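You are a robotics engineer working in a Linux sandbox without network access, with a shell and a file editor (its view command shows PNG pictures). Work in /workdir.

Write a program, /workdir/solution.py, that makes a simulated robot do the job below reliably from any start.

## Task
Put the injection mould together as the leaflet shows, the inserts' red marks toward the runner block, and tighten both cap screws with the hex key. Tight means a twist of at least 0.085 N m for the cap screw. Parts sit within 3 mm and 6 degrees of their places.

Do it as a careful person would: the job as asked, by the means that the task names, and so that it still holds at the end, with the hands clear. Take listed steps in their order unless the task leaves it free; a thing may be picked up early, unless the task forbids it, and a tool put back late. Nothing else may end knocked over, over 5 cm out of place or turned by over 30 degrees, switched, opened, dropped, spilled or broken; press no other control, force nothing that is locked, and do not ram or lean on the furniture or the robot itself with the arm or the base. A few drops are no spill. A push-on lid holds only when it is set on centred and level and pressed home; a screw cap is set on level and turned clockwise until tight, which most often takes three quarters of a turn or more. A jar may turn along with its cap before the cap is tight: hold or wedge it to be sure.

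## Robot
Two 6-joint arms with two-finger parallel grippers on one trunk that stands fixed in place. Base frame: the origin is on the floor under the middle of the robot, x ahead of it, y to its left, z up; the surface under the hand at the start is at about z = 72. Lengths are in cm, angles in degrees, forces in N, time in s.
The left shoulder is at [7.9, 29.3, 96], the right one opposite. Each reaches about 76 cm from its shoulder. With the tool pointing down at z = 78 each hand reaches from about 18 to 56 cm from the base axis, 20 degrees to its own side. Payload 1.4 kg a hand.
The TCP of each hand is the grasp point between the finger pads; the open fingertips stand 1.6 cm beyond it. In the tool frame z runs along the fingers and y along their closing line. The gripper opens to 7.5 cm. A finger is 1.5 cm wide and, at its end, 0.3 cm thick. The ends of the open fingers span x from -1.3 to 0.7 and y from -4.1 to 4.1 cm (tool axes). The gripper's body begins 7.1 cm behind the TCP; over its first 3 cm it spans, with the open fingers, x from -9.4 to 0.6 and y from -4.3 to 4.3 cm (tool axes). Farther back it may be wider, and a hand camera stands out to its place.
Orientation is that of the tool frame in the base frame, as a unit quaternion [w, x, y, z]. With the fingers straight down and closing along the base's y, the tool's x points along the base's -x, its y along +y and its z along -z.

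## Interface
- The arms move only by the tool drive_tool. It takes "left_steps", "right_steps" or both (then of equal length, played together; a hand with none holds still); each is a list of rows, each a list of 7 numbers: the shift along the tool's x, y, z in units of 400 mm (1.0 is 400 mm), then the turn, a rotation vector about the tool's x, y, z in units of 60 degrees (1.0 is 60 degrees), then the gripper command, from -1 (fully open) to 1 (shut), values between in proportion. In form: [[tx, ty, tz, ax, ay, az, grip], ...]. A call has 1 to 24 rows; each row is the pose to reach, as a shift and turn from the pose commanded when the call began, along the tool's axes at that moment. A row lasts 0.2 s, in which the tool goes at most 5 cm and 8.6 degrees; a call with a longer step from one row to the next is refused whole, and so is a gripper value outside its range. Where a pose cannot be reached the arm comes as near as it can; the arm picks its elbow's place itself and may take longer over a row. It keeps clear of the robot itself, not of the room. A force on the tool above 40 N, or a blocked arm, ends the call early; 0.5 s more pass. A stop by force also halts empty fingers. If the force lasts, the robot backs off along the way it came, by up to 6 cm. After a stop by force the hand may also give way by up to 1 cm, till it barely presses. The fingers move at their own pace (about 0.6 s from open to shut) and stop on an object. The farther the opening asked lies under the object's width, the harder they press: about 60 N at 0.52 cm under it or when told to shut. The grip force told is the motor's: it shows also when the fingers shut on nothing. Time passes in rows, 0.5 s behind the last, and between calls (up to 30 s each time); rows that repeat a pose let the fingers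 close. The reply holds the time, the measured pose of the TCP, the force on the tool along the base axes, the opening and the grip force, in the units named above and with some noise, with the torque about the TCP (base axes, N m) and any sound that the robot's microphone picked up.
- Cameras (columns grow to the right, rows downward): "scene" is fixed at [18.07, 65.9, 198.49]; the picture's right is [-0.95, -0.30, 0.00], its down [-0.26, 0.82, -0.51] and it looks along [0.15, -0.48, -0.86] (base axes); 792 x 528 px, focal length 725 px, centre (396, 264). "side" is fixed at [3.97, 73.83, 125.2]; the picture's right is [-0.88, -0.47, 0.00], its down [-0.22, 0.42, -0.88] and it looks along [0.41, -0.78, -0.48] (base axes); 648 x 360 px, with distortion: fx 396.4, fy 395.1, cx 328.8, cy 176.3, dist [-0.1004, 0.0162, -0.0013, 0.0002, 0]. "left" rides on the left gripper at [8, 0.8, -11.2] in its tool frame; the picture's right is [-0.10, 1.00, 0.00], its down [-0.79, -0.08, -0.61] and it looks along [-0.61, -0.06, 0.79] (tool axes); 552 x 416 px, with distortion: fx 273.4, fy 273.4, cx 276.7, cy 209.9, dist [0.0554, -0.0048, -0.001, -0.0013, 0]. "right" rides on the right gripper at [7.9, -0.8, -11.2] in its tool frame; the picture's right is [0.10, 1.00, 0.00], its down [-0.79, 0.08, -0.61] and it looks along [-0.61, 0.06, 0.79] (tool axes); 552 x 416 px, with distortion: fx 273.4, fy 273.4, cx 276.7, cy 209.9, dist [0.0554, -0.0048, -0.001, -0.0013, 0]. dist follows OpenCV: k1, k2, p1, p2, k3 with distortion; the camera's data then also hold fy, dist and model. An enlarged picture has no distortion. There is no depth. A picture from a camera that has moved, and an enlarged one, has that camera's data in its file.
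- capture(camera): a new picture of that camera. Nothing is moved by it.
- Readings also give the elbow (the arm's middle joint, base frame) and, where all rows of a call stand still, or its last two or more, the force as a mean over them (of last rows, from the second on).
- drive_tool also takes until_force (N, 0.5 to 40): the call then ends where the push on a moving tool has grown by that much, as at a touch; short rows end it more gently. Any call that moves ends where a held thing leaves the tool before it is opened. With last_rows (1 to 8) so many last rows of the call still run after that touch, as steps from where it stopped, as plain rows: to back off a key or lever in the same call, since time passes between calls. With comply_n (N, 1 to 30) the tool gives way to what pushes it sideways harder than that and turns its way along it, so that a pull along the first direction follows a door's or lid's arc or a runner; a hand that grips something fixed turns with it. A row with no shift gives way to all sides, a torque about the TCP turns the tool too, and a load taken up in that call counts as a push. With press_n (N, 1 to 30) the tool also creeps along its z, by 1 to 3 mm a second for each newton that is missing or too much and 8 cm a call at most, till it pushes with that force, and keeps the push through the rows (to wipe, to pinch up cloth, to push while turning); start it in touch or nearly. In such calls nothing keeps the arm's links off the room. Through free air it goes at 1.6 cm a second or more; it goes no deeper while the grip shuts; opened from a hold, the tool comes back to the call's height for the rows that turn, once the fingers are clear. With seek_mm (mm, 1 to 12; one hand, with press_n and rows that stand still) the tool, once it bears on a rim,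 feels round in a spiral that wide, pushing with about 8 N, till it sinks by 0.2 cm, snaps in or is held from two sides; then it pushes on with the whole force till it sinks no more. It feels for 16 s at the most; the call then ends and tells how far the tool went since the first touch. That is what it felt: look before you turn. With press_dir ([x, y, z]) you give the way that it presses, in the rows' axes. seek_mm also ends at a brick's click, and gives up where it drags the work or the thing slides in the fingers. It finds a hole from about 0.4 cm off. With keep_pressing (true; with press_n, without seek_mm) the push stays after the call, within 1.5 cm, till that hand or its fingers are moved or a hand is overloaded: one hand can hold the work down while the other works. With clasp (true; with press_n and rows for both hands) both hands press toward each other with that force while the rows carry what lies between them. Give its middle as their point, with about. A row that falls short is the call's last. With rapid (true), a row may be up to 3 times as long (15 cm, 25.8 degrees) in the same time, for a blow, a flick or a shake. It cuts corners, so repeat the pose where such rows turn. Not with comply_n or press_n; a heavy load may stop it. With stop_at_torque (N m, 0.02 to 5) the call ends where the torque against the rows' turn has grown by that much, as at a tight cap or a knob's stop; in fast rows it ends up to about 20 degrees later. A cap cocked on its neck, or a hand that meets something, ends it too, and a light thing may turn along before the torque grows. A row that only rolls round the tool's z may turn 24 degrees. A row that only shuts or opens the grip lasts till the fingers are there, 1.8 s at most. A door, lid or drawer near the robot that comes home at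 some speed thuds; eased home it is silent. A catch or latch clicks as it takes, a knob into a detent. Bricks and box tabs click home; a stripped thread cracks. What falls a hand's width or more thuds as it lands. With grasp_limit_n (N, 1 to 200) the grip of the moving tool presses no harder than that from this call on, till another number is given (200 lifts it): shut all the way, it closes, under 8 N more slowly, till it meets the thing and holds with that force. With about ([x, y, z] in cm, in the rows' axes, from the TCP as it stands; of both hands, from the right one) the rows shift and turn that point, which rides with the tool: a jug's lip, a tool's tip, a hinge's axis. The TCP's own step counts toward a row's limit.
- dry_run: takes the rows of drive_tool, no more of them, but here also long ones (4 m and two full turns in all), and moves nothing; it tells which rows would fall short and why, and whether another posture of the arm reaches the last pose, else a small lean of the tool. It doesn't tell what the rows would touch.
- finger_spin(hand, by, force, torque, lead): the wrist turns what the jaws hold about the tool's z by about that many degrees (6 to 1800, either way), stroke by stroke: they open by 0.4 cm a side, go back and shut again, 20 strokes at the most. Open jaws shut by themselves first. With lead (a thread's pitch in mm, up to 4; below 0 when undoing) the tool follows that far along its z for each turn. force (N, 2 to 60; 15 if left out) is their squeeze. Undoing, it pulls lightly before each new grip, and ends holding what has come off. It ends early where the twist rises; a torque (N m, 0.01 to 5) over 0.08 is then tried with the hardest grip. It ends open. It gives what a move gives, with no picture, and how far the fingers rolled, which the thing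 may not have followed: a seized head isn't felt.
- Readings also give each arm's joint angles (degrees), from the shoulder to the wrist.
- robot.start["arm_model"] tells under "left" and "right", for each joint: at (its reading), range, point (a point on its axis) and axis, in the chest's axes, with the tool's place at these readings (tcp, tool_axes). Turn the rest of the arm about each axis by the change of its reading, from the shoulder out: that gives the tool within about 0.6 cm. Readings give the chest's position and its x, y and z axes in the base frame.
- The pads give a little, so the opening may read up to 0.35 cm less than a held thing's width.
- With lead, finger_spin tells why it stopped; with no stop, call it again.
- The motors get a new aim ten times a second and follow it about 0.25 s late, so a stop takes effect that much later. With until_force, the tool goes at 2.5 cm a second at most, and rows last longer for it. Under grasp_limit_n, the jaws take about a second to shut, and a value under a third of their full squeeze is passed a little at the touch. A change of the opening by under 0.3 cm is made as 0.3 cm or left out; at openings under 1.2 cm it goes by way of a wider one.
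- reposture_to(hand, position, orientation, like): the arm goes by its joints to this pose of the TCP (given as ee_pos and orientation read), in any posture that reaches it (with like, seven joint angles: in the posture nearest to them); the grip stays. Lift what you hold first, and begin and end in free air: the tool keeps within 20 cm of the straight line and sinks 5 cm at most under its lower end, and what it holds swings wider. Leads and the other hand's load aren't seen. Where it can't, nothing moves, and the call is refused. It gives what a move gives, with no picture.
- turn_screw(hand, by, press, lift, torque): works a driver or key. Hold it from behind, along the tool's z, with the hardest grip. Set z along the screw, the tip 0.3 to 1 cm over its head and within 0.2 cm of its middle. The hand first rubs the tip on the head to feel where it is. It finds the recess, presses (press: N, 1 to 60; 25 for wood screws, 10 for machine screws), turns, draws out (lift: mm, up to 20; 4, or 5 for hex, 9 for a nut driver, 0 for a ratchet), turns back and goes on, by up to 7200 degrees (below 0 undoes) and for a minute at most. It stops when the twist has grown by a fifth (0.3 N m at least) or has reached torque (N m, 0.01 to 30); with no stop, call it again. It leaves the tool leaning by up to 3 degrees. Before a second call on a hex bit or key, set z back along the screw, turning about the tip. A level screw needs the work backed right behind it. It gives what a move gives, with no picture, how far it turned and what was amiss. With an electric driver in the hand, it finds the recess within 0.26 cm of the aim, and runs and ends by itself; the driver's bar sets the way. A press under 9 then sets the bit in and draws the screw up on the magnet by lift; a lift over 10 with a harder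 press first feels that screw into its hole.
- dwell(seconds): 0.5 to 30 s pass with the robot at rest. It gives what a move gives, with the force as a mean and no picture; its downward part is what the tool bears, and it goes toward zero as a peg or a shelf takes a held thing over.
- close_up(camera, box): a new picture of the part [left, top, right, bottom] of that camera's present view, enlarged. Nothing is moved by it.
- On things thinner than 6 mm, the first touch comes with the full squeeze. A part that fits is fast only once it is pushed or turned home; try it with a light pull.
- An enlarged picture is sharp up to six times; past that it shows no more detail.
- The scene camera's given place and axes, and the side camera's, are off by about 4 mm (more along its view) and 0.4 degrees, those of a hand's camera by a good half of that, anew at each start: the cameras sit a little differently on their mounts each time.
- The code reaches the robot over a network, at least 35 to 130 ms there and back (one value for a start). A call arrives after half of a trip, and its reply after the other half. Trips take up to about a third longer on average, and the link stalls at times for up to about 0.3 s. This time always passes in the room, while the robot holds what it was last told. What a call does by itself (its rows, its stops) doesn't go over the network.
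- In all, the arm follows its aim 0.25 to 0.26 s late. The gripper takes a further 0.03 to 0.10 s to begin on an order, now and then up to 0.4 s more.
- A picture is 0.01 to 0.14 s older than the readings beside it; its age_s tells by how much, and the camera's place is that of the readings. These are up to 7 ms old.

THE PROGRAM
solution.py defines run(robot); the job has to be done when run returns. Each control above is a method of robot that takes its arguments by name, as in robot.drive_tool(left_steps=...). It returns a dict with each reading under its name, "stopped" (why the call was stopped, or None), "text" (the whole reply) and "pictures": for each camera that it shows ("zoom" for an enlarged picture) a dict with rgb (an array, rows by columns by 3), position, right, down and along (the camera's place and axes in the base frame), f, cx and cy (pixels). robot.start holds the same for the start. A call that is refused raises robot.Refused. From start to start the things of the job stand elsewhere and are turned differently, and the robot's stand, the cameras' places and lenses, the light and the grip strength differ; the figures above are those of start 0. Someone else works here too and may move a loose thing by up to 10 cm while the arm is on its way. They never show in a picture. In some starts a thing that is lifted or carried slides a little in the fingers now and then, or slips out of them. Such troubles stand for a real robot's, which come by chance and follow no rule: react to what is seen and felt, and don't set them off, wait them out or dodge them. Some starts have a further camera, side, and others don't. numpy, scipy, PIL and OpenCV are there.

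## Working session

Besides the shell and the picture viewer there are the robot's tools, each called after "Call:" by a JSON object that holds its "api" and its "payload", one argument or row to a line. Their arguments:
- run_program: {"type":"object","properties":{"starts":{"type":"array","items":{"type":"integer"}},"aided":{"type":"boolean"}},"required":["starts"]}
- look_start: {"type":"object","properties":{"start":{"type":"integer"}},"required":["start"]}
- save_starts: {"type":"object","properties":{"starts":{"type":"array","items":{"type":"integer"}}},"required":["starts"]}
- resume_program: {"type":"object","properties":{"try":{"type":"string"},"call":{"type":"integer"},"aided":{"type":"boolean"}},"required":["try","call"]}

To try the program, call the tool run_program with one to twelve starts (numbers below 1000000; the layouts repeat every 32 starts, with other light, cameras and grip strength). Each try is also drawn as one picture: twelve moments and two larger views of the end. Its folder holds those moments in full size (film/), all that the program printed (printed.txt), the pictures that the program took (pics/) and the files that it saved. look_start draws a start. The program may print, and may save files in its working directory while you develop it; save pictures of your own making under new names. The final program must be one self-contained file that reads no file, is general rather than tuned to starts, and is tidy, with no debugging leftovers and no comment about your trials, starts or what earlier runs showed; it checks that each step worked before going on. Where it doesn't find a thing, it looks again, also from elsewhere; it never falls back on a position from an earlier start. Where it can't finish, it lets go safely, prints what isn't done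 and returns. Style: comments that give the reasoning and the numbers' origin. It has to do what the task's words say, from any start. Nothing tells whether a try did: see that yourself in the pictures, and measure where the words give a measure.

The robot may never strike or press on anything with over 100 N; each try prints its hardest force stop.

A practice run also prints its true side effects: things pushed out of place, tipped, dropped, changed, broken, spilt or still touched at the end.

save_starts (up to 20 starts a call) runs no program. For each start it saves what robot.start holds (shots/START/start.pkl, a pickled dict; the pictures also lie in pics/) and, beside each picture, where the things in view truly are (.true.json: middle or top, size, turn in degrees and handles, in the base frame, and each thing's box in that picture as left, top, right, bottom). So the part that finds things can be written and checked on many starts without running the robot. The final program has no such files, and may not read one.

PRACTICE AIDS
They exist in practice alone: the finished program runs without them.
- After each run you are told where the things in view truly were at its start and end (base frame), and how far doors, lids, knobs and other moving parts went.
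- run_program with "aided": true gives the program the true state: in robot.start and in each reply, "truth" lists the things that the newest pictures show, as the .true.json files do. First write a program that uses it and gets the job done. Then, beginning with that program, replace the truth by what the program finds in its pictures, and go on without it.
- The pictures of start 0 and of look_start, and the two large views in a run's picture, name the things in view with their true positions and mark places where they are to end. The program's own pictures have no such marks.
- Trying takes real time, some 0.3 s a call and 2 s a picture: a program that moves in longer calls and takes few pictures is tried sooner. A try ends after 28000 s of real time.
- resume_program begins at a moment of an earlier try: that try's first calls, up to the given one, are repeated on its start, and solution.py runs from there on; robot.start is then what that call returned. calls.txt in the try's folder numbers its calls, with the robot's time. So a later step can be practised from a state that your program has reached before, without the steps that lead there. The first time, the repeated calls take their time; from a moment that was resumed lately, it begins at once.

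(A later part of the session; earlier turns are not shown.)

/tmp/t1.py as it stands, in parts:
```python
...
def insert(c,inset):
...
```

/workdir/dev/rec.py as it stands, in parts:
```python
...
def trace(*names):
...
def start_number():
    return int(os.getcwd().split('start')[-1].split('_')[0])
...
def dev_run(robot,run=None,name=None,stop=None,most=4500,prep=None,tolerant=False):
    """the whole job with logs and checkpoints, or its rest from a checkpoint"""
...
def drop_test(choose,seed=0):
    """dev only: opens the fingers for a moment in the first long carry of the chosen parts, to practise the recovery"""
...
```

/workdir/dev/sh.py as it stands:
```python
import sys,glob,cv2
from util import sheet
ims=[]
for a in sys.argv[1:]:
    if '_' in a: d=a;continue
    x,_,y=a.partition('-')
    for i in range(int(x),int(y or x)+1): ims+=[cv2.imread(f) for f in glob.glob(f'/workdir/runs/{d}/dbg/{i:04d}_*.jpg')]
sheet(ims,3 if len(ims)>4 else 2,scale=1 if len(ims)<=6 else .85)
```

```bash
cd /workdir; sed -n '/^def drop_test/,$p' dev/rec.py; cat > solution.py <<'E'
import sys
sys.path.insert(0,'/workdir/dev')
import rec
rec.trace('take','lay_down','seat','line_up','try_rim','press_down','recover','search','second_look','put_aside','seen_in_mould','twirl','work_key')
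P={'sprue bush':.8,'locating ring':.5,'mould plate':.8,'core pin':.2,'guide pillar':.25,'brass sprue pin':.4,'runner block':.9,'cavity insert':.45,'cap screw':.35}
rec.drop_test(lambda p,rng: rng.random()<P.get(p.kind.name,0),rec.start_number())
def run(robot): rec.dev_run(robot,most=3200,stop=19,tolerant=True)
E
```

```text
def drop_test(choose,seed=0):
    """dev only: opens the fingers for a moment in the first long carry of the chosen parts, to practise the recovery"""
    rng=np.random.default_rng(seed);done=set();travel,call=Bench.travel,Arm.call;armed={}
    def travel2(b,arm,q):
        p=arm.held
        if p is not None and id(p) not in done:
            done.add(id(p))
            if choose(p,rng): armed[arm.name]=int(rng.integers(3,14))
        try: return travel(b,arm,q)
        finally: armed.clear()
    def call2(arm,control,**k):
        if control!='drive_tool' or arm.name not in armed: return call(arm,control,**k)
        n=armed.pop(arm.name);key=arm.name+'_steps';rows=[list(r) for r in k[key]];n=min(n,len(rows)-3);rows=rows[:n+3]
        g=float(np.clip(1-(arm.opening+1.2)/3.75,-1,1))
        for r in rows[max(n,0):]: r[6]=g
        call(arm,control,**{key:rows});call(arm,control,**{key:[[0,0,0,0,0,0,g]]*2})
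        r=dict(call(arm,control,**{key:[[0,0,0,0,0,0,1.0]]*5}));r['stopped']='dropped (test)'
        log('DROP',arm.held.kind.name,'row',n,arm.tool()[:3,3]);return r
    Bench.travel,Arm.call=travel2,call2
```

Call:
{"api": "run_program", "payload": {
  "starts": [100,103,106,107,109,111,114,117,123,124],
  "aided": true
}}

```text
start 100: the program ran to its end; ended at 4081 s after 3200 calls; force stops 0; side effects: mould runner on the floor; picture: runs/048_start100/film.png
truly, at the start (base frame, cm): guide pillar middle [54.0, 19.5, 76.0], turned -90.0 degrees; guide pillar middle [54.0, 15.0, 76.0], turned -90.0 degrees; guide pillar middle [54.0, 10.5, 76.0], turned -90.0 degrees; guide pillar middle [54.0, 6.0, 76.0], turned -90.0 degrees; brass sprue pin middle [46.5, 5.6, 74.9], turned -90.0 degrees; runner block middle [27.7, -13.8, 73.8], turned 138.0 degrees; cavity insert middle [30.8, 12.1, 74.0], turned 10.0 degrees; cavity insert middle [29.3, 26.7, 73.2], turned -176.0 degrees; core pin middle [48.7, 26.9, 73.3], turned 60.0 degrees; core pin middle [53.9, -8.0, 74.1], turned 11.0 degrees; core pin middle [59.7, -9.5, 74.1], turned 81.0 degrees; core pin middle [34.8, -2.0, 74.1], turned -8.0 degrees; mould plate middle [43.5, -64.9, 73.3], turned -160.0 degrees; sprue bush middle [37.0, -50.0, 75.4], turned -90.0 degrees; locating ring middle [28.9, -44.1, 73.3], turned -48.0 degrees; cap screw middle [43.3, -40.9, 73.2], turned 113.0 degrees
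truly, at the end (base frame, cm): guide pillar middle [42.8, -28.5, 76.2], turned -165.0 degrees; guide pillar middle [48.4, 16.4, 73.4], turned -179.0 degrees; guide pillar middle [46.1, -10.5, 76.2], turned -149.0 degrees; guide pillar middle [46.1, -28.5, 76.2], turned -21.0 degrees; brass sprue pin middle [44.5, -19.5, 75.0], turned 75.0 degrees; runner block middle [41.3, -36.4, 1.1], turned -157.0 degrees; cavity insert middle [44.5, -15.9, 75.6], turned 90.0 degrees; cavity insert middle [44.5, -23.1, 75.6], turned -90.0 degrees; core pin middle [43.6, -15.2, 76.7], turned 6.0 degrees; core pin middle [45.3, -15.3, 76.7], turned 177.0 degrees; core pin middle [43.6, -23.8, 76.7], turned 69.0 degrees; core pin middle [45.3, -23.8, 76.7], turned -35.0 degrees; mould plate middle [43.5, -64.9, 73.3], turned -160.0 degrees; sprue bush middle [37.0, -50.0, 75.4], turned -90.0 degrees; locating ring middle [28.9, -44.1, 73.3], turned -48.0 degrees; cap screw middle [43.3, -40.9, 73.2], turned 113.0 degrees
CRASH File "/workdir/dev/rec.py", line 20, in g | assert s.n<s.most,'call limit' | AssertionError: call limit ['no runner block is to be found', "the fingers didn't close on the guide pillar", 'CRASH File "/workdir/dev/rec.py", line 20, in g | assert s.n'] 3 9

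start 103: the program ran to its end; ended at 2505 s after 1953 calls; force stops 0; side effects: none; picture: runs/048_start103/film.png
truly, at the start (base frame, cm): guide pillar middle [54.0, 34.5, 76.0], turned -90.0 degrees; guide pillar middle [54.0, 30.0, 76.0], turned -90.0 degrees; guide pillar middle [54.0, 25.5, 76.0], turned -90.0 degrees; guide pillar middle [54.0, 21.0, 76.0], turned -90.0 degrees; brass sprue pin middle [46.5, 20.6, 74.9], turned -90.0 degrees; runner block middle [34.8, 13.8, 74.0], turned 134.0 degrees; cavity insert middle [43.7, 12.5, 74.0], turned -160.0 degrees; cavity insert middle [53.7, 6.3, 74.0], turned 168.0 degrees; core pin middle [61.2, 33.2, 74.1], turned 39.0 degrees; core pin middle [32.1, 26.2, 74.1], turned 14.0 degrees; core pin middle [48.0, 42.2, 73.3], turned 55.0 degrees; core pin middle [55.8, 41.5, 73.3], turned 19.0 degrees; mould plate middle [55.0, -42.1, 73.5], turned -107.0 degrees; sprue bush middle [37.0, -35.0, 75.4], turned -90.0 degrees; locating ring middle [32.4, -36.5, 73.3], turned -158.0 degrees; cap screw middle [49.4, -23.0, 73.2], turned -90.0 degrees
truly, at the end (base frame, cm): guide pillar middle [42.9, 4.5, 76.2], turned -105.0 degrees; guide pillar middle [42.8, -13.5, 76.2], turned -135.0 degrees; guide pillar middle [46.1, 4.5, 76.2], turned -105.0 degrees; guide pillar middle [46.0, -13.5, 76.2], turned -75.0 degrees; brass sprue pin middle [44.5, -4.5, 75.0], turned -165.0 degrees; runner block middle [44.4, -4.5, 75.6], turned 90.0 degrees; cavity insert middle [44.4, -0.9, 75.6], turned 90.0 degrees; cavity insert middle [44.4, -8.1, 75.6], turned -90.0 degrees; core pin middle [45.3, -8.7, 76.7], turned -28.0 degrees; core pin middle [43.6, -0.1, 76.7], turned -129.0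 degrees; core pin middle [43.6, -8.7, 76.7], turned -9.0 degrees; core pin middle [45.3, -0.1, 76.7], turned -44.0 degrees; mould plate middle [44.5, -4.4, 77.5], turned -90.0 degrees; sprue bush middle [44.4, -4.4, 78.2], turned -40.0 degrees; locating ring middle [44.4, -4.5, 78.7], turned -53.0 degrees; cap screw middle [44.5, 2.5, 76.9], turned 22.0 degrees
 ['The mould is together, and both cap screws are tight.'] 1 9

start 106: the program ran to its end; ended at 2935 s after 2340 calls; force stops 0; side effects: none; picture: runs/048_start106/film.png
truly, at the start (base frame, cm): guide pillar middle [54.0, 29.5, 76.0], turned -90.0 degrees; guide pillar middle [54.0, 25.0, 76.0], turned -90.0 degrees; guide pillar middle [54.0, 20.5, 76.0], turned -90.0 degrees; guide pillar middle [54.0, 16.0, 76.0], turned -90.0 degrees; brass sprue pin middle [46.5, 15.6, 74.9], turned -90.0 degrees; runner block middle [43.6, 8.6, 74.0], turned -94.0 degrees; cavity insert middle [30.1, 15.4, 74.0], turned 55.0 degrees; cavity insert middle [59.0, 8.3, 74.0], turned 44.0 degrees; core pin middle [31.5, 35.0, 73.3], turned 129.0 degrees; core pin middle [37.2, 17.5, 74.1], turned 23.0 degrees; core pin middle [38.4, 13.7, 74.1], turned 18.0 degrees; core pin middle [51.9, 35.5, 73.3], turned -141.0 degrees; mould plate middle [54.5, -47.8, 73.5], turned -2.0 degrees; sprue bush middle [37.0, -40.0, 75.4], turned -90.0 degrees; locating ring middle [36.8, -25.9, 73.3], turned -113.0 degrees; cap screw middle [36.9, -13.2, 73.2], turned 92.0 degrees
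truly, at the end (base frame, cm): guide pillar middle [46.1, -0.6, 76.2], turned -139.0 degrees; guide pillar middle [42.8, -18.6, 76.2], turned -24.0 degrees; guide pillar middle [46.0, -18.5, 76.2], turned -75.0 degrees; guide pillar middle [42.8, -0.6, 76.2], turned -84.0 degrees; runner block middle [44.4, -9.5, 75.6], turned 90.0 degrees; cavity insert middle [44.4, -13.1, 75.6], turned -90.0 degrees; cavity insert middle [44.4, -6.0, 75.6], turned 90.0 degrees; core pin middle [43.6, -5.3, 76.7], turned -119.0 degrees; core pin middle [43.6, -13.8, 76.7], turned -22.0 degrees; core pin middle [45.3, -5.3, 76.7], turned 145.0 degrees; core pin middle [45.3, -13.9, 76.7], turned 157.0 degrees; mould plate middle [44.4, -9.6, 77.5], turned 90.0 degrees; sprue bush middle [44.3, -9.7, 78.2], turned -4.0 degrees; locating ring middle [44.3, -9.6, 78.7], turned -37.0 degrees; cap screw middle [44.5, -16.5, 76.9], turned 145.0 degrees; cap screw middle [44.5, -2.5, 77.0], turned -39.0 degrees
 ['The mould is together, and both cap screws are tight.'] 1 11

start 107: the program ran to its end; ended at 2642 s after 2049 calls; force stops 0; side effects: none; picture: runs/048_start107/film.png
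truly, at the start (base frame, cm): guide pillar middle [54.0, 19.5, 76.0], turned -90.0 degrees; guide pillar middle [54.0, 15.0, 76.0], turned -90.0 degrees; guide pillar middle [54.0, 10.5, 76.0], turned -90.0 degrees; guide pillar middle [54.0, 6.0, 76.0], turned -90.0 degrees; brass sprue pin middle [46.5, 5.6, 74.9], turned -90.0 degrees; runner block middle [33.3, 18.1, 74.0], turned 132.0 degrees; cavity insert middle [35.5, -4.3, 74.0], turned 91.0 degrees; cavity insert middle [31.5, 31.1, 73.2], turned 174.0 degrees; core pin middle [28.6, 9.7, 74.1], turned -89.0 degrees; core pin middle [61.7, 23.9, 73.3], turned -121.0 degrees; core pin middle [41.3, 15.4, 74.1], turned 19.0 degrees; core pin middle [29.4, -17.4, 74.1], turned 10.0 degrees; mould plate middle [60.6, -53.7, 73.5], turned -165.0 degrees; sprue bush middle [37.0, -50.0, 75.4], turned -90.0 degrees; locating ring middle [31.3, -46.5, 73.3], turned 133.0 degrees; cap screw middle [36.1, -59.8, 73.2], turned -171.0 degrees
truly, at the end (base frame, cm): guide pillar middle [42.8, -10.5, 76.2], turned -140.0 degrees; guide pillar middle [42.8, -28.5, 76.2], turned 135.0 degrees; guide pillar middle [46.0, -10.5, 76.2], turned -139.0 degrees; guide pillar middle [46.0, -28.5, 76.2], turned -146.0 degrees; brass sprue pin middle [44.5, -19.5, 75.0], turned 75.0 degrees; runner block middle [44.4, -19.5, 75.6], turned 90.0 degrees; cavity insert middle [44.4, -23.1, 75.6], turned -90.0 degrees; cavity insert middle [44.4, -15.9, 75.6], turned 90.0 degrees; core pin middle [43.6, -23.8, 76.7], turned 19.0 degrees; core pin middle [45.3, -15.2, 76.7], turned 79.0 degrees; core pin middle [43.6, -15.2, 76.7], turned -43.0 degrees; core pin middle [45.2, -23.8, 76.7], turned 42.0 degrees; mould plate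 middle [44.4, -19.4, 77.5], turned -90.0 degrees; sprue bush middle [44.3, -19.4, 78.2], turned 3.0 degrees; locating ring middle [44.3, -19.4, 78.7], turned -129.0 degrees; cap screw middle [44.5, -26.5, 76.9], turned 116.0 degrees
 ["the cavity insert isn't where it was", "the guide pillar didn't stay as it was laid", 'The mould is together, and both cap screws are tight.'] 3 13

start 109: the program ran to its end; ended at 4010 s after 2906 calls; force stops 0; side effects: none; picture: runs/048_start109/film.png
truly, at the start (base frame, cm): guide pillar middle [54.0, 19.5, 76.0], turned -90.0 degrees; guide pillar middle [54.0, 15.0, 76.0], turned -90.0 degrees; guide pillar middle [54.0, 10.5, 76.0], turned -90.0 degrees; guide pillar middle [54.0, 6.0, 76.0], turned -90.0 degrees; brass sprue pin middle [46.5, 5.6, 74.9], turned -90.0 degrees; runner block middle [28.6, -16.2, 74.0], turned 174.0 degrees; cavity insert middle [28.8, 20.6, 74.0], turned 147.0 degrees; cavity insert middle [59.7, 12.9, 74.0], turned 93.0 degrees; core pin middle [42.1, 26.0, 73.3], turned 143.0 degrees; core pin middle [49.4, 15.3, 74.1], turned -84.0 degrees; core pin middle [63.2, 19.7, 73.3], turned 77.0 degrees; core pin middle [42.8, -3.0, 74.1], turned 172.0 degrees; mould plate middle [58.7, -54.1, 73.5], turned 39.0 degrees; sprue bush middle [37.0, -50.0, 75.4], turned -90.0 degrees; locating ring middle [41.6, -58.7, 73.3], turned -14.0 degrees; cap screw middle [54.4, -30.4, 73.2], turned 104.0 degrees
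truly, at the end (base frame, cm): guide pillar middle [42.9, -10.5, 76.2], turned -75.0 degrees; guide pillar middle [42.9, -28.5, 76.2], turned -76.0 degrees; guide pillar middle [46.1, -10.5, 76.2], turned -105.0 degrees; guide pillar middle [46.1, -28.5, 76.2], turned -135.0 degrees; runner block middle [44.5, -19.5, 75.6], turned 90.0 degrees; cavity insert middle [44.5, -23.1, 75.6], turned -90.0 degrees; cavity insert middle [44.5, -15.9, 75.6], turned 90.0 degrees; core pin middle [45.3, -15.2, 76.7], turned 135.0 degrees; core pin middle [48.9, -20.9, 76.0], turned -177.0 degrees; mould plate middle [44.5, -19.4, 77.5], turned 90.0 degrees; sprue bush middle [44.4, -19.4, 78.2], turned -49.0 degrees; locating ring middle [44.4, -19.5, 78.7], turned 59.0 degrees; cap screw middle [44.5, -12.5, 76.9], turned 132.0 degrees; cap screw middle [44.5, -26.5, 76.9], turned 110.0 degrees; hex key middle [45.3, -48.5, 74.4], turned -90.0 degrees; mould bolster middle [44.5, -19.5, 74.2], turned -90.0 degrees
 ['no core pin is to be found', "the guide pillar isn't where it was", "the mould plate isn't in its place", "the mould plate isn't in its place", 'Not done: fitting a core pin'] 5 13

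start 111: the program ran to its end; ended at 3415 s after 2527 calls; force stops 0; side effects: none; picture: runs/048_start111/film.png
truly, at the start (base frame, cm): guide pillar middle [54.0, 19.5, 76.0], turned -90.0 degrees; guide pillar middle [54.0, 15.0, 76.0], turned -90.0 degrees; guide pillar middle [54.0, 10.5, 76.0], turned -90.0 degrees; guide pillar middle [54.0, 6.0, 76.0], turned -90.0 degrees; brass sprue pin middle [46.5, 5.6, 74.9], turned -90.0 degrees; runner block middle [63.7, 18.8, 73.1], turned 13.0 degrees; cavity insert middle [31.4, -4.8, 74.0], turned 147.0 degrees; cavity insert middle [55.0, -12.5, 74.0], turned 145.0 degrees; core pin middle [28.2, 13.3, 73.3], turned -178.0 degrees; core pin middle [64.6, 6.5, 73.3], turned 163.0 degrees; core pin middle [64.2, 4.3, 73.3], turned 10.0 degrees; core pin middle [41.3, 24.0, 73.3], turned -94.0 degrees; mould plate middle [55.0, -46.5, 73.5], turned -88.0 degrees; sprue bush middle [37.0, -50.0, 75.4], turned -90.0 degrees; locating ring middle [42.0, -39.0, 73.3], turned 29.0 degrees; cap screw middle [46.0, -61.7, 73.2], turned -84.0 degrees
truly, at the end (base frame, cm): guide pillar middle [42.9, -10.5, 76.2], turned -85.0 degrees; guide pillar middle [42.9, -28.5, 76.2], turned -165.0 degrees; guide pillar middle [46.1, -10.5, 76.2], turned -115.0 degrees; guide pillar middle [46.1, -28.6, 76.2], turned -159.0 degrees; brass sprue pin middle [44.5, -19.6, 75.0], turned 25.0 degrees; runner block middle [73.0, 18.9, 73.1], turned 13.0 degrees; cavity insert middle [44.5, -23.1, 75.6], turned -90.0 degrees; cavity insert middle [44.5, -15.9, 75.6], turned 90.0 degrees; core pin middle [45.3, -23.9, 76.7], turned 32.0 degrees; core pin middle [43.6, -23.9, 76.7], turned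 73.0 degrees; core pin middle [43.6, -15.2, 76.7], turned -79.0 degrees; core pin middle [45.3, -15.3, 76.7], turned 136.0 degrees; mould plate middle [44.5, -19.6, 77.5], turned -91.0 degrees; sprue bush middle [44.4, -19.6, 78.2], turned 9.0 degrees; locating ring middle [44.4, -19.5, 78.7], turned 8.0 degrees; cap screw middle [44.5, -26.5, 76.9], turned 85.0 degrees
 ["the runner block isn't where it was", 'no runner block is to be found', 'Not done: fitting a runner block'] 3 12

start 114: the program ran to its end; ended at 2251 s after 1645 calls; force stops 0; side effects: none; picture: runs/048_start114/film.png
truly, at the start (base frame, cm): guide pillar middle [49.0, 19.5, 76.0], turned -90.0 degrees; guide pillar middle [49.0, 15.0, 76.0], turned -90.0 degrees; guide pillar middle [49.0, 10.5, 76.0], turned -90.0 degrees; guide pillar middle [49.0, 6.0, 76.0], turned -90.0 degrees; brass sprue pin middle [41.5, 5.6, 74.9], turned -90.0 degrees; runner block middle [21.5, -3.7, 73.1], turned 8.0 degrees; cavity insert middle [51.4, -2.9, 74.0], turned -111.0 degrees; cavity insert middle [30.7, 5.3, 74.0], turned 100.0 degrees; core pin middle [52.2, 4.8, 74.1], turned 93.0 degrees; core pin middle [46.0, 7.2, 74.1], turned -173.0 degrees; core pin middle [29.0, 0.4, 74.1], turned 39.0 degrees; core pin middle [41.1, 1.5, 73.2], turned 17.0 degrees; mould plate middle [48.5, -52.4, 73.5], turned -102.0 degrees; sprue bush middle [32.0, -50.0, 75.4], turned -90.0 degrees; locating ring middle [28.2, -56.1, 73.3], turned 19.0 degrees; cap screw middle [36.9, -33.4, 73.2], turned -162.0 degrees
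truly, at the end (base frame, cm): guide pillar middle [37.9, -10.5, 76.2], turned -105.0 degrees; guide pillar middle [37.8, -28.5, 76.2], turned -135.0 degrees; guide pillar middle [41.1, -10.5, 76.2], turned -135.0 degrees; guide pillar middle [41.0, -28.5, 76.2], turned 123.0 degrees; brass sprue pin middle [39.5, -19.4, 75.0], turned -135.0 degrees; runner block middle [39.4, -19.4, 75.6], turned 90.0 degrees; cavity insert middle [39.4, -15.9, 75.6], turned 90.0 degrees; cavity insert middle [39.5, -23.1, 75.6], turned -90.0 degrees; core pin middle [38.6, -15.2, 76.7], turned 33.0 degrees; core pin middle [40.3, -15.2, 76.7], turned 42.0 degrees; core pin middle [40.3, -23.8, 76.7], turned -4.0 degrees; core pin middle [38.6, -23.8, 76.7], turned 105.0 degrees; mould plate middle [39.4, -19.5, 77.5], turned 90.0 degrees; sprue bush middle [39.3, -19.6, 78.2], turned 3.0 degrees; locating ring middle [39.3, -19.5, 78.7], turned 7.0 degrees; cap screw middle [39.5, -12.5, 76.9], turned -90.0 degrees
 ["the right hand doesn't get to its place", 'The mould is together, and both cap screws are tight.'] 2 11

start 117: the program ran to its end; ended at 673 s after 568 calls; force stops 0; side effects: none; picture: runs/048_start117/film.png
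truly, at the start (base frame, cm): guide pillar middle [59.0, 29.5, 76.0], turned -90.0 degrees; guide pillar middle [59.0, 25.0, 76.0], turned -90.0 degrees; guide pillar middle [59.0, 20.5, 76.0], turned -90.0 degrees; guide pillar middle [59.0, 16.0, 76.0], turned -90.0 degrees; brass sprue pin middle [51.5, 15.6, 74.9], turned -90.0 degrees; runner block middle [44.8, 29.0, 74.0], turned -105.0 degrees; cavity insert middle [37.2, 39.4, 73.2], turned -47.0 degrees; cavity insert middle [65.6, 30.5, 74.0], turned 78.0 degrees; core pin middle [62.9, 11.3, 74.1], turned 27.0 degrees; core pin middle [38.3, 4.6, 74.1], turned -4.0 degrees; core pin middle [47.0, 14.7, 74.1], turned -14.0 degrees; core pin middle [51.5, 37.9, 73.3], turned 58.0 degrees; mould plate middle [58.7, -39.3, 73.5], turned -102.0 degrees; sprue bush middle [42.0, -40.0, 75.4], turned -90.0 degrees; locating ring middle [72.4, -35.9, 72.5], turned -52.0 degrees; cap screw middle [44.6, -51.8, 73.1], turned -76.0 degrees
truly, at the end (base frame, cm): guide pillar middle [59.0, 29.5, 76.0], turned -90.0 degrees; guide pillar middle [59.0, 25.0, 76.0], turned -90.0 degrees; guide pillar middle [59.0, 20.5, 76.0], turned -90.0 degrees; guide pillar middle [59.0, 16.0, 76.0], turned -90.0 degrees; runner block middle [49.5, -9.5, 75.6], turned -90.0 degrees; cavity insert middle [37.2, 39.4, 73.2], turned -47.0 degrees; cavity insert middle [63.6, 20.0, 74.0], turned 69.0 degrees; core pin middle [62.9, 11.3, 74.1], turned 27.0 degrees; core pin middle [38.3, 4.6, 74.1], turned -4.0 degrees; core pin middle [47.0, 14.7, 74.1], turned -14.0 degrees; core pin middle [51.5, 37.9, 73.3], turned 58.0 degrees; mould plate middle [58.7, -39.3, 73.5], turned -102.0 degrees; sprue bush middle [42.0,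 -40.0, 75.4], turned -90.0 degrees; locating ring middle [72.4, -35.9, 72.5], turned -52.0 degrees; cap screw middle [44.6, -51.8, 73.1], turned -76.0 degrees; cap screw middle [41.6, -47.8, 73.2], turned 127.0 degrees
 ['the cavity insert lies another way round', 'the cavity insert lies another way round', 'the cavity insert lies another way round', 'the cavity insert lies another way round', 'the cavity insert lies another way round', "the cavity insert couldn't be brought to its place", 'Not done: fitting a cavity insert; fitting a cavity insert; '] 13 15

start 123: the program ran to its end; ended at 2395 s after 1713 calls; force stops 0; side effects: none; picture: runs/048_start123/film.png
truly, at the start (base frame, cm): guide pillar middle [49.0, 14.5, 76.0], turned -90.0 degrees; guide pillar middle [49.0, 10.0, 76.0], turned -90.0 degrees; guide pillar middle [49.0, 5.5, 76.0], turned -90.0 degrees; guide pillar middle [49.0, 1.0, 76.0], turned -90.0 degrees; brass sprue pin middle [41.5, 0.6, 74.9], turned -90.0 degrees; runner block middle [25.0, 18.3, 74.0], turned -117.0 degrees; cavity insert middle [24.3, -4.8, 74.0], turned -135.0 degrees; cavity insert middle [28.2, -14.8, 74.0], turned -42.0 degrees; core pin middle [58.7, 8.1, 73.3], turned 9.0 degrees; core pin middle [38.9, 23.3, 73.3], turned 166.0 degrees; core pin middle [53.3, -17.8, 74.1], turned 59.0 degrees; core pin middle [56.3, 20.8, 73.3], turned -51.0 degrees; mould plate middle [52.2, -60.3, 73.5], turned 92.0 degrees; sprue bush middle [32.0, -55.0, 75.4], turned -90.0 degrees; locating ring middle [36.0, -73.3, 72.5], turned 53.0 degrees; cap screw middle [29.7, -44.3, 73.2], turned -167.0 degrees
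truly, at the end (base frame, cm): guide pillar middle [37.9, -15.5, 76.2], turned 45.0 degrees; guide pillar middle [41.1, -15.5, 76.2], turned -166.0 degrees; guide pillar middle [41.1, -33.5, 76.2], turned -135.0 degrees; guide pillar middle [37.9, -33.5, 76.2], turned 38.0 degrees; runner block middle [39.5, -24.5, 75.6], turned 90.0 degrees; cavity insert middle [39.5, -28.1, 75.6], turned -90.0 degrees; cavity insert middle [39.5, -20.9, 75.6], turned 90.0 degrees; core pin middle [38.7, -28.8, 76.7], turned -78.0 degrees; core pin middle [40.3, -20.2, 76.7], turned 30.0 degrees; core pin middle [40.3, -28.8, 76.7], turned 150.0 degrees; core pin middle [38.6, -20.2, 76.7], turned -172.0 degrees; mould plate middle [39.6, -24.4, 77.5], turned -90.0 degrees; sprue bush middle [39.5, -24.4, 78.2], turned -16.0 degrees; locating ring middle [39.5, -24.4, 78.7], turned 83.0 degrees; cap screw middle [39.5, -17.5, 76.9], turned -31.0 degrees; cap screw middle [39.5, -31.5, 76.9], turned 103.0 degrees
 ['no free way for the left arm', 'The mould is together, and both cap screws are tight.'] 2 13

start 124: the program ran to its end; ended at 2272 s after 1839 calls; force stops 0; side effects: none; picture: runs/048_start124/film.png
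truly, at the start (base frame, cm): guide pillar middle [49.0, 19.5, 76.0], turned -90.0 degrees; guide pillar middle [49.0, 15.0, 76.0], turned -90.0 degrees; guide pillar middle [49.0, 10.5, 76.0], turned -90.0 degrees; guide pillar middle [49.0, 6.0, 76.0], turned -90.0 degrees; brass sprue pin middle [41.5, 5.6, 74.9], turned -90.0 degrees; runner block middle [23.8, 14.6, 74.0], turned 35.0 degrees; cavity insert middle [49.9, -10.6, 74.0], turned 67.0 degrees; cavity insert middle [35.1, 30.2, 73.2], turned 77.0 degrees; core pin middle [32.5, 19.5, 74.1], turned -148.0 degrees; core pin middle [44.5, 10.1, 74.1], turned -173.0 degrees; core pin middle [37.6, 2.6, 74.1], turned 157.0 degrees; core pin middle [37.1, -3.4, 74.1], turned -127.0 degrees; mould plate middle [50.0, -46.5, 73.5], turned -88.0 degrees; sprue bush middle [32.0, -50.0, 75.4], turned -90.0 degrees; locating ring middle [41.0, -39.2, 73.3], turned -49.0 degrees; cap screw middle [56.7, -50.1, 73.0], turned 21.0 degrees
truly, at the end (base frame, cm): guide pillar middle [37.8, -10.5, 76.2], turned -105.0 degrees; guide pillar middle [37.8, -28.5, 76.2], turned -139.0 degrees; guide pillar middle [41.1, -10.5, 76.2], turned -149.0 degrees; guide pillar middle [41.0, -28.5, 76.2], turned -118.0 degrees; brass sprue pin middle [39.5, -19.5, 75.0], turned -165.0 degrees; runner block middle [39.5, -19.5, 75.6], turned -90.0 degrees; cavity insert middle [39.4, -15.9, 75.6], turned 90.0 degrees; cavity insert middle [39.5, -23.1, 75.6], turned -90.0 degrees; core pin middle [40.2, -15.2, 76.7], turned 45.0 degrees; core pin middle [38.6, -23.8, 76.7], turned 174.0 degrees; core pin middle [40.3, -23.8, 76.7], turned -173.0 degrees; core pin middle [38.6, -15.2, 76.7], turned -152.0 degrees; mould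 plate middle [39.4, -19.4, 77.5], turned 90.0 degrees; sprue bush middle [39.3, -19.4, 78.2], turned -103.0 degrees; locating ring middle [39.3, -19.5, 78.7], turned 8.0 degrees; cap screw middle [39.5, -26.5, 76.9], turned 143.0 degrees
 ['The mould is together, and both cap screws are tight.'] 1 9
```

```bash
cd /workdir; for s in 100 109 111 117; do echo "## $s"; grep -E "^(=== STEP|PRINT|DROP)" runs/048_start$s/log.txt | awk '/^===/{s=$3;next} {sub(/^PRINT /,""); print "   ["s"] " substr($0,1,90)}' | grep -v "slipped out" | uniq -c | head -14; done; cat runs/048_start*/log.txt | grep -c ^DROP
```

```text
## 100
      1    [2] DROP runner block row 3 [-17.27   5.64   6.18]
      1    [2] no runner block is to be found
      1    [3] DROP cavity insert row 6 [-15.15  46.32   5.63]
      1    [9] DROP guide pillar row 8 [ 8.99 25.87  9.03]
      1    [12] the fingers didn't close on the guide pillar
      1    [12] CRASH File "/workdir/dev/rec.py", line 20, in g | assert s.n<s.most,'call limit' | Asserti
## 109
      1    [2] DROP runner block row 7 [-15.52   3.53   6.61]
      1    [3] DROP cavity insert row 11 [-15.8   40.24   6.43]
      1    [5] DROP core pin row 13 [-1.55 16.52  6.71]
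      1    [8] no core pin is to be found
      1    [12] DROP guide pillar row 4 [ 9.23 38.58  8.84]
      1    [12] the guide pillar isn't where it was
      1    [13] DROP mould plate row 13 [ 13.5  -35.17   5.2 ]
      2    [13] the mould plate isn't in its place
      1    [15] DROP cap screw row 11 [ 10.36 -12.14   5.19]
      1    [17] DROP sprue bush row 3 [ -7.44 -30.58   7.8 ]
      1    [18] Not done: fitting a core pin
## 111
      1    [1] DROP brass sprue pin row 9 [ 2.07 25.08  7.92]
      1    [2] the runner block isn't where it was
      1    [2] no runner block is to be found
      1    [6] DROP core pin row 4 [-3.03 43.36  5.83]
      1    [9] DROP guide pillar row 8 [ 9.41 25.7   9.15]
      1    [12] DROP guide pillar row 5 [ 9.4  38.79  9.06]
      1    [13] DROP mould plate row 10 [ 10.29 -26.8    5.25]
      1    [15] DROP cap screw row 7 [-11.26 -18.86   5.23]
      1    [17] DROP sprue bush row 4 [ -7.56 -30.58   7.82]
      1    [18] DROP locating ring row 11 [ -2.56 -19.49   5.32]
      1    [18] Not done: fitting a runner block
## 117
      1    [2] DROP runner block row 4 [-4.62 38.49  6.23]
      1    [3] DROP cavity insert row 9 [15.21 40.3   6.06]
     11    [3] the cavity insert lies another way round
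      1    [3] the cavity insert couldn't be brought to its place
      1    [3] Not done: fitting a cavity insert; fitting a cavity insert; fitting a core pin; fitting a 
66
```

```bash
cd /workdir; awk '/=== STEP 3/{f=1} f' runs/048_start117/log.txt | grep -vE "follow|False|jerk" | awk '/DROP/{g=1} g' | cut -c1-150 | head -64
```

```text
DROP cavity insert row 9 [15.21 40.3   6.06]
PRINT the cavity insert has slipped out of the fingers
> recover cavity insert
  look #856 left t=446.4 ok=True 123/123 [-0.09 -0.04  0.09 -0.05  0.19 -0.14]
> search
  look #857 left t=449.9 ok=True 457/484 [-0.01  0.02 -0.07 -0.04 -0.05  0.16]
  track #859 cavity insert True 0.96/308 [-0.23  0.33  0.38  0.13 -0.1   3.07]
  track #860 cavity insert True 0.96/307 [ 0.01 -0.01 -0.02  0.15 -0.05  0.  ]
    certainty cavity insert 0.96 match 0.96 [14.11 29.47  1.18]
  track #861 cavity insert True 0.70/345 [ 0.17  0.23 -0.39 -0.27  0.17 -3.  ]
  track #862 cavity insert True 0.70/344 [ 0.01  0.02 -0.02  0.09 -0.07 -0.04]
    certainty cavity insert 0.00 match 0.70 [14.18 29.48  1.23]
  track #863 cavity insert True 0.69/348 [ 0.23 -0.17 -0.39  0.15  0.27 -3.  ]
  track #864 cavity insert True 0.69/346 [ 0.02 -0.01 -0.02 -0.06 -0.08 -0.04]
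    certainty cavity insert 0.00 match 0.69 [14.18 29.48  1.23]
  track #865 cavity insert True 0.69/342 [-0.23  0.17 -0.38 -0.19 -0.27 -2.97]
  track #866 cavity insert True 0.69/341 [-0.02  0.01 -0.02  0.11  0.06 -0.07]
    certainty cavity insert 0.00 match 0.69 [14.19 29.48  1.22]
  track #867 cavity insert True 0.71/360 [-0.17 -0.23 -0.39  0.3  -0.18 -2.99]
  track #868 cavity insert True 0.71/358 [-0.01 -0.02 -0.02 -0.08  0.08 -0.05]
    certainty cavity insert 0.00 match 0.71 [14.18 29.48  1.22]
> second_look cavity insert
  look #869 left t=455.7 ok=True 404/442 [-0.06 -0.13  0.06  0.09  0.14 -0.04]
  track #870 cavity insert True 0.96/307 [-0.    0.01  0.01 -0.03 -0.04 -0.  ]
    certainty cavity insert 0.96 match 0.96 [14.13 29.47  1.16]
  track #871 cavity insert True 0.99/407 [0.   0.   0.   0.01 0.03 0.01]
    certainty cavity insert 0.99 match 0.99 [14.14 29.47  1.15]
  track #872 cavity insert True 0.70/344 [ 0.    0.   -0.    0.07  0.04  0.03]
    certainty cavity insert 0.00 match 0.70 [14.14 29.47  1.28]
  track #873 cavity insert True 0.81/453 [-0.01  0.01 -0.01 -0.04 -0.02  0.02]
    certainty cavity insert 0.00 match 0.81 [14.13 29.48  1.28]
  track #874 cavity insert True 0.70/357 [-0.   -0.   -0.   -0.05 -0.04  0.03]
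    certainty cavity insert 0.00 match 0.70 [14.14 29.47  1.28]
  track #875 cavity insert True 0.80/433 [ 0.   -0.   -0.    0.03  0.02  0.  ]
    certainty cavity insert 0.00 match 0.80 [14.13 29.48  1.28]
  track #876 cavity insert True 0.69/346 [ 0.   -0.   -0.    0.01 -0.05  0.02]
    certainty cavity insert 0.00 match 0.69 [14.14 29.47  1.28]
  track #877 cavity insert True 0.80/430 [ 0.    0.   -0.   -0.01  0.03  0.01]
    certainty cavity insert 0.00 match 0.80 [14.13 29.48  1.28]
  track #878 cavity insert True 0.70/341 [-0.    0.   -0.   -0.01  0.05  0.02]
    certainty cavity insert 0.00 match 0.70 [14.14 29.47  1.28]
  track #879 cavity insert True 0.80/442 [-0.   -0.   -0.    0.01 -0.03  0.01]
    certainty cavity insert 0.00 match 0.80 [14.13 29.48  1.28]
  track #880 cavity insert True 0.69/298 [ 0.   -0.    0.   -0.04 -0.05 -0.05]
    certainty cavity insert 0.00 match 0.69 [14.14 29.47  1.16]
  track #881 cavity insert True 0.73/411 [-0.01  0.01  0.01  0.02  0.02  0.01]
    certainty cavity insert 0.00 match 0.73 [14.13 29.48  1.16]
PLAN cavity insert [14.14 29.47  1.2 ] [('left', 109, 37, (np.float64(5.400000000000001), np.float64(6.000000000000001)), array([-11.,  -1.,   0.]), '
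PLAN cavity insert [-12.12  48.87   0.4 ] [('left', 48, 0, (np.float64(6.0), np.float64(6.0)), array([-11.,   6.,   0.]), ''), ('right', 80, 0, (np.fl
> take cavity insert
  look #882 left t=464.0 ok=True 228/230 [ 0.15  0.1  -0.1  -0.07 -0.28  0.08]
  track #883 cavity insert True 0.82/183 [-0.04 -0.05 -0.04 -0.21 -0.01 -0.11]
PRINT the cavity insert lies another way round
> recover cavity insert
  look #884 left t=467.2 ok=True 182/195 [ 0.06  0.01  0.01  0.06  0.07 -0.03]
  track #904 cavity insert True 0.79/219 [ 0.06 -0.07 -0.02 -0.13  0.05  2.94]
  track #905 cavity insert True 0.79/219 [-0.   -0.02 -0.02 -0.04 -0.02  0.12]
    certainty cavity insert 0.79 match 0.79 [14.13 29.45  1.18]
> search
> second_look cavity insert
  look #906 left t=473.7 ok=True 248/257 [-0.15  0.06  0.   -0.23  0.08  0.02]
  track #907 cavity insert True 0.79/218 [ 0.   -0.03 -0.01 -0.16 -0.05 -0.01]
    certainty cavity insert 0.79 match 0.79 [14.1  29.46  1.2 ]
  track #908 cavity insert True 0.94/254 [ 0.02 -0.01 -0.02  0.03 -0.01  0.01]
```

```bash
cd /workdir; awk '/DROP core/{f=1} f' runs/048_start109/log.txt | grep -vE "follow|jerk" | cut -c1-120 | awk '/=== STEP 9/{exit} 1' | grep -E "certainty|STEP|PLAN|PRINT|^>|DROP" | uniq -c | head -50
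```

```text
      1 DROP core pin row 13 [-1.55 16.52  6.71]
      1 PRINT the core pin has slipped out of the fingers
      1 > recover core pin
      1 > search
      1     certainty core pin 0.50 match 0.50 [-19.66  15.16  -0.42]
      1     certainty core pin 0.45 match 0.52 [-20.61  44.45  -0.4 ]
      1     certainty core pin 0.63 match 0.63 [-20.39  50.01  -0.42]
      1     certainty core pin 0.48 match 0.60 [-20.66  18.86  -0.4 ]
      1     certainty core pin 0.51 match 0.57 [-20.67  40.04  -0.39]
      1     certainty core pin 0.50 match 0.58 [-19.73  13.21  -0.39]
      1     certainty core pin 0.41 match 0.65 [-19.74  14.82  -0.4 ]
      1     certainty core pin 0.39 match 0.58 [-20.66  33.25  -0.39]
      1     certainty core pin 0.37 match 0.51 [-20.66  32.36  -0.39]
      1 PLAN core pin [-2.52 45.51  0.43] [('left', 0, 2, (2.6, 2.6), array([-11.,  20.,   0.]), ''), ('right', 0, 0, (2.6, 2.6)
      1 PLAN core pin [ 4.92 34.84  1.24] [('left', 3, 15, (2.6, 2.6), array([-4., 17.,  0.]), ''), ('right', 0, 0, (2.6, 2.6), 
      1 PLAN core pin [18.68 39.23  0.46] [('left', 4, 30, (2.6, 2.6), array([-4., 17.,  0.]), ''), ('right', 0, 0, (2.6, 2.6), 
      1 > take core pin
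      1 > lay_down
      1 PLAN core pin [-11.1   20.23   1.3 ] [('right', 0, 0, (2.6, 2.6), array([ 0.85, -4.3 ,  2.6 ]), '')]
      1 PLAN core pin [ 4.92 34.84  1.24] [('left', 3, 15, (2.6, 2.6), array([-5., 18.,  0.]), ''), ('right', 0, 0, (2.6, 2.6), 
      1 PLAN core pin [18.68 39.23  0.46] [('left', 4, 30, (2.6, 2.6), array([-5., 18.,  0.]), ''), ('right', 0, 0, (2.6, 2.6), 
      1 > take core pin
      1 > seat
      1 > line_up
      1 > try_rim
      1 === STEP 6 fitting a core pin t 1320.2 call 946 cpu 74
      1 PLAN core pin [ 4.92 34.84  1.24] [('left', 3, 15, (2.6, 2.6), array([-4., 17.,  0.]), ''), ('right', 0, 0, (2.6, 2.6), 
      1 PLAN core pin [18.68 39.23  0.46] [('left', 4, 30, (2.6, 2.6), array([-4., 17.,  0.]), ''), ('right', 0, 0, (2.6, 2.6), 
      1 > take core pin
      1 > lay_down
      1 PLAN core pin [-4.13 17.18  1.31] [('right', 0, 0, (2.6, 2.6), array([0.85, 4.3 , 2.6 ]), '')]
      1 PLAN core pin [18.68 39.23  0.46] [('left', 4, 30, (2.6, 2.6), array([-11.,   6.,   0.]), ''), ('right', 0, 0, (2.6, 2.6
      1 > take core pin
      1 > seat
      1 > line_up
      1 > try_rim
      1 === STEP 7 fitting a core pin t 1412.1 call 1023 cpu 78
      1 PLAN core pin [18.68 39.23  0.46] [('left', 4, 30, (2.6, 2.6), array([-4., 17.,  0.]), ''), ('right', 3, 15, (2.6, 2.6),
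      1 > take core pin
      1 > lay_down
      1 PLAN core pin [-4.16 17.12  1.31] [('right', 3, 15, (2.6, 2.6), array([-0.85, -4.3 ,  2.6 ]), '')]
      1 > take core pin
      1 > seat
      1 > line_up
      1 > try_rim
      1 > line_up
      1 > try_rim
      1 > press_down
      1 === STEP 8 fitting a core pin t 1511.2 call 1097 cpu 82
      1 > search
```

```bash
cd /workdir; grep -E "^PART cavity" runs/048_start117/log.txt; awk '/=== STEP 3/{f=1} f' runs/048_start117/log.txt | grep -E "^PLAN|^> take|PRINT" | cut -c1-70 | head -12;  ./p dev/sh.py 048_start117 882 883 884 905 908 871
```

```text
PART cavity insert [16.18 39.93  1.21] [ 0.08 -0.07  0.01] 0 0 0
PART cavity insert [-12.12  48.87   0.4 ] [ 0.18 -0.03  0.  ] 0 0 0
PLAN cavity insert [16.18 39.93  1.21] [('left', 110, 30, (np.float64(
PLAN cavity insert [-12.12  48.87   0.4 ] [('left', 48, 0, (np.float64
> take cavity insert
PRINT the cavity insert has slipped out of the fingers
PLAN cavity insert [14.14 29.47  1.2 ] [('left', 109, 37, (np.float64(
PLAN cavity insert [-12.12  48.87   0.4 ] [('left', 48, 0, (np.float64
> take cavity insert
PRINT the cavity insert lies another way round
PLAN cavity insert [14.08 29.47  1.2 ] [('left', 110, 30, (np.float64(
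PLAN cavity insert [-12.12  48.87   0.4 ] [('left', 48, 0, (np.float64
> take cavity insert
PRINT the cavity insert lies another way round
```

View /tmp/a.png

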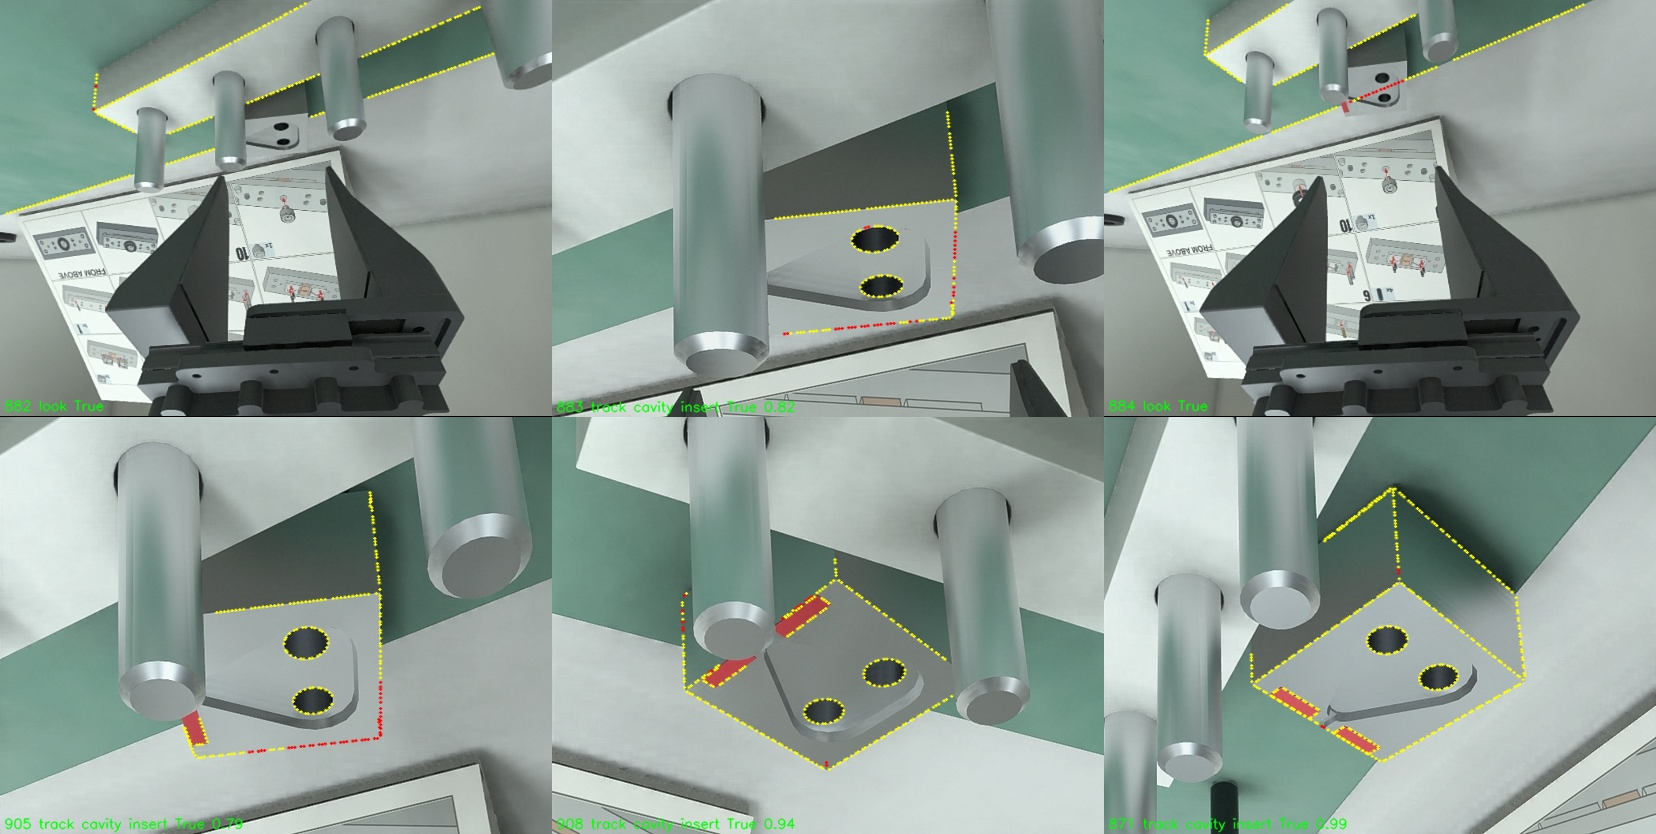

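```bash
cd /workdir; awk '/DROP core/{f=1} f' runs/048_start109/log.txt | awk '/=== STEP 6/{exit} 1' | grep -E "look #" | awk '{print $2,$3,$4}' | tr '\n' ' ' | cut -c1-500; echo; grep -n "def bolster_shape" -A22 src/20_shapes.py; sed -n 1,22p src/20_shapes.py
```

```text
#517 right t=515.3 #518 right t=521.5 #521 right t=525.1 #526 right t=529.4 #550 right t=534.9 #551 right t=542.3 #552 right t=546.0 #553 right t=550.7 #554 left t=561.0 #555 right t=572.5 #556 left t=581.3 #557 right t=592.9 #562 right t=599.2 #563 right t=603.6 #564 right t=609.1 #565 left t=622.1 #566 right t=635.2 #567 right t=638.8 #568 right t=642.7 #569 right t=648.2 #570 left t=660.6 #571 right t=672.4 #572 left t=681.4 #589 left t=685.3 #602 left t=689.3 #606 right t=700.2 #617 right t=

53:def bolster_shape():
54-    shape = Shape().block(span(4.5), span(11.5), (0, BOLSTER_TOP), foot=False, solid=False)
55-    for centre in PILLAR_HOLES:
56-        shape.rim(0.615, BOLSTER_TOP, centre)
57-    for centre in SCREW_HOLES:
58-        shape.rim(0.3, BOLSTER_TOP, centre)
59-    for y in (span(2.14, -3.6), span(1.14), span(2.14, 3.6)):
60-        shape.rectangle(span(2.14), y, BOLSTER_TOP)
61-    shape.rim(0.415, POCKET_FLOOR)
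62-    # The floor, and the walls round and between the pockets.
63-    shape.solids += [box(span(4.5), span(11.5), (0, POCKET_FLOOR))]
64-    for side in (-1, 1):
65-        for x, y in [((2.14 * side, 4.5 * side), span(11.5)), (span(2.14), (5.74 * side, 11.5 * side)),
66-                     (span(2.14), (1.14 * side, 1.46 * side))]:
67-            shape.solids.append(box(x, y, (POCKET_FLOOR, BOLSTER_TOP)))
68-    return shape
69-
70-
71-def pin_shape(radius, length, chamfer):
72-    shape = Shape().rod(radius, (0, 0, chamfer), (0, 0, length - chamfer))
73-    for z, inward in ((0, chamfer), (length, -chamfer)):
74-        shape.rim(radius - chamfer, z, shade=0).rim(radius, z + inward, shade=0)
75-    return shape
# ---------------------------------------------------------------- the things
# The station's frame has its origin on the mat under the middle of the bolster, y along
# the bolster (to the robot's left) and z up. Sizes were measured in enlarged pictures.
# A part's own frame has its origin in the middle of the face that goes down in the mould.

TABLE = -0.8                 # the mat is this thick
MAT_X, MAT_Y = (-16.0, 16.9), (-43.0, 43.0)
BOLSTER_TOP, POCKET_FLOOR, INSERT_TOP, PLATE_TOP = 2.8, 1.6, 4.0, 5.4
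PILLAR_HOLES = [(x, y) for x in (1.6, -1.6) for y in (-9.0, 9.0)]
CORE_HOLES = [(x, y) for x in (0.85, -0.85) for y in (-4.3, 4.3)]
SCREW_HOLES = [(0.0, -7.0), (0.0, 7.0)]
PIN_RACK_HOLES = [(2.0, 25.1 + 3.6 * k) for k in range(5)]
PILLAR_RACK_HOLES = [(9.5, 25.5 + 4.5 * k) for k in range(4)]
SCREW_RACK_HOLES = [(-7.5, -22.17), (-7.5, -26.0)]
PIN_RACK_TOP, PILLAR_RACK_TOP, SCREW_RACK_TOP = 1.4, 2.18, 2.56
SCREW_LENGTH, RECESS_DEPTH = 3.7, 0.4
SCREW_START, SCREW_HOME = 2.7, 2.29     # the height of a screw's tip on the thread's beginning, and run down
PLATE_SEAT = shift(0, 0, INSERT_TOP)
HOLE_FLOOR = 0.4             # of the holes in the racks and in the bolster


def span(half, middle=0.0):
```

```bash
cd /workdir; ./p dev/sh.py 048_start109 517 518 521 526 550 551 552 553 555
```

```text
(no output)
```

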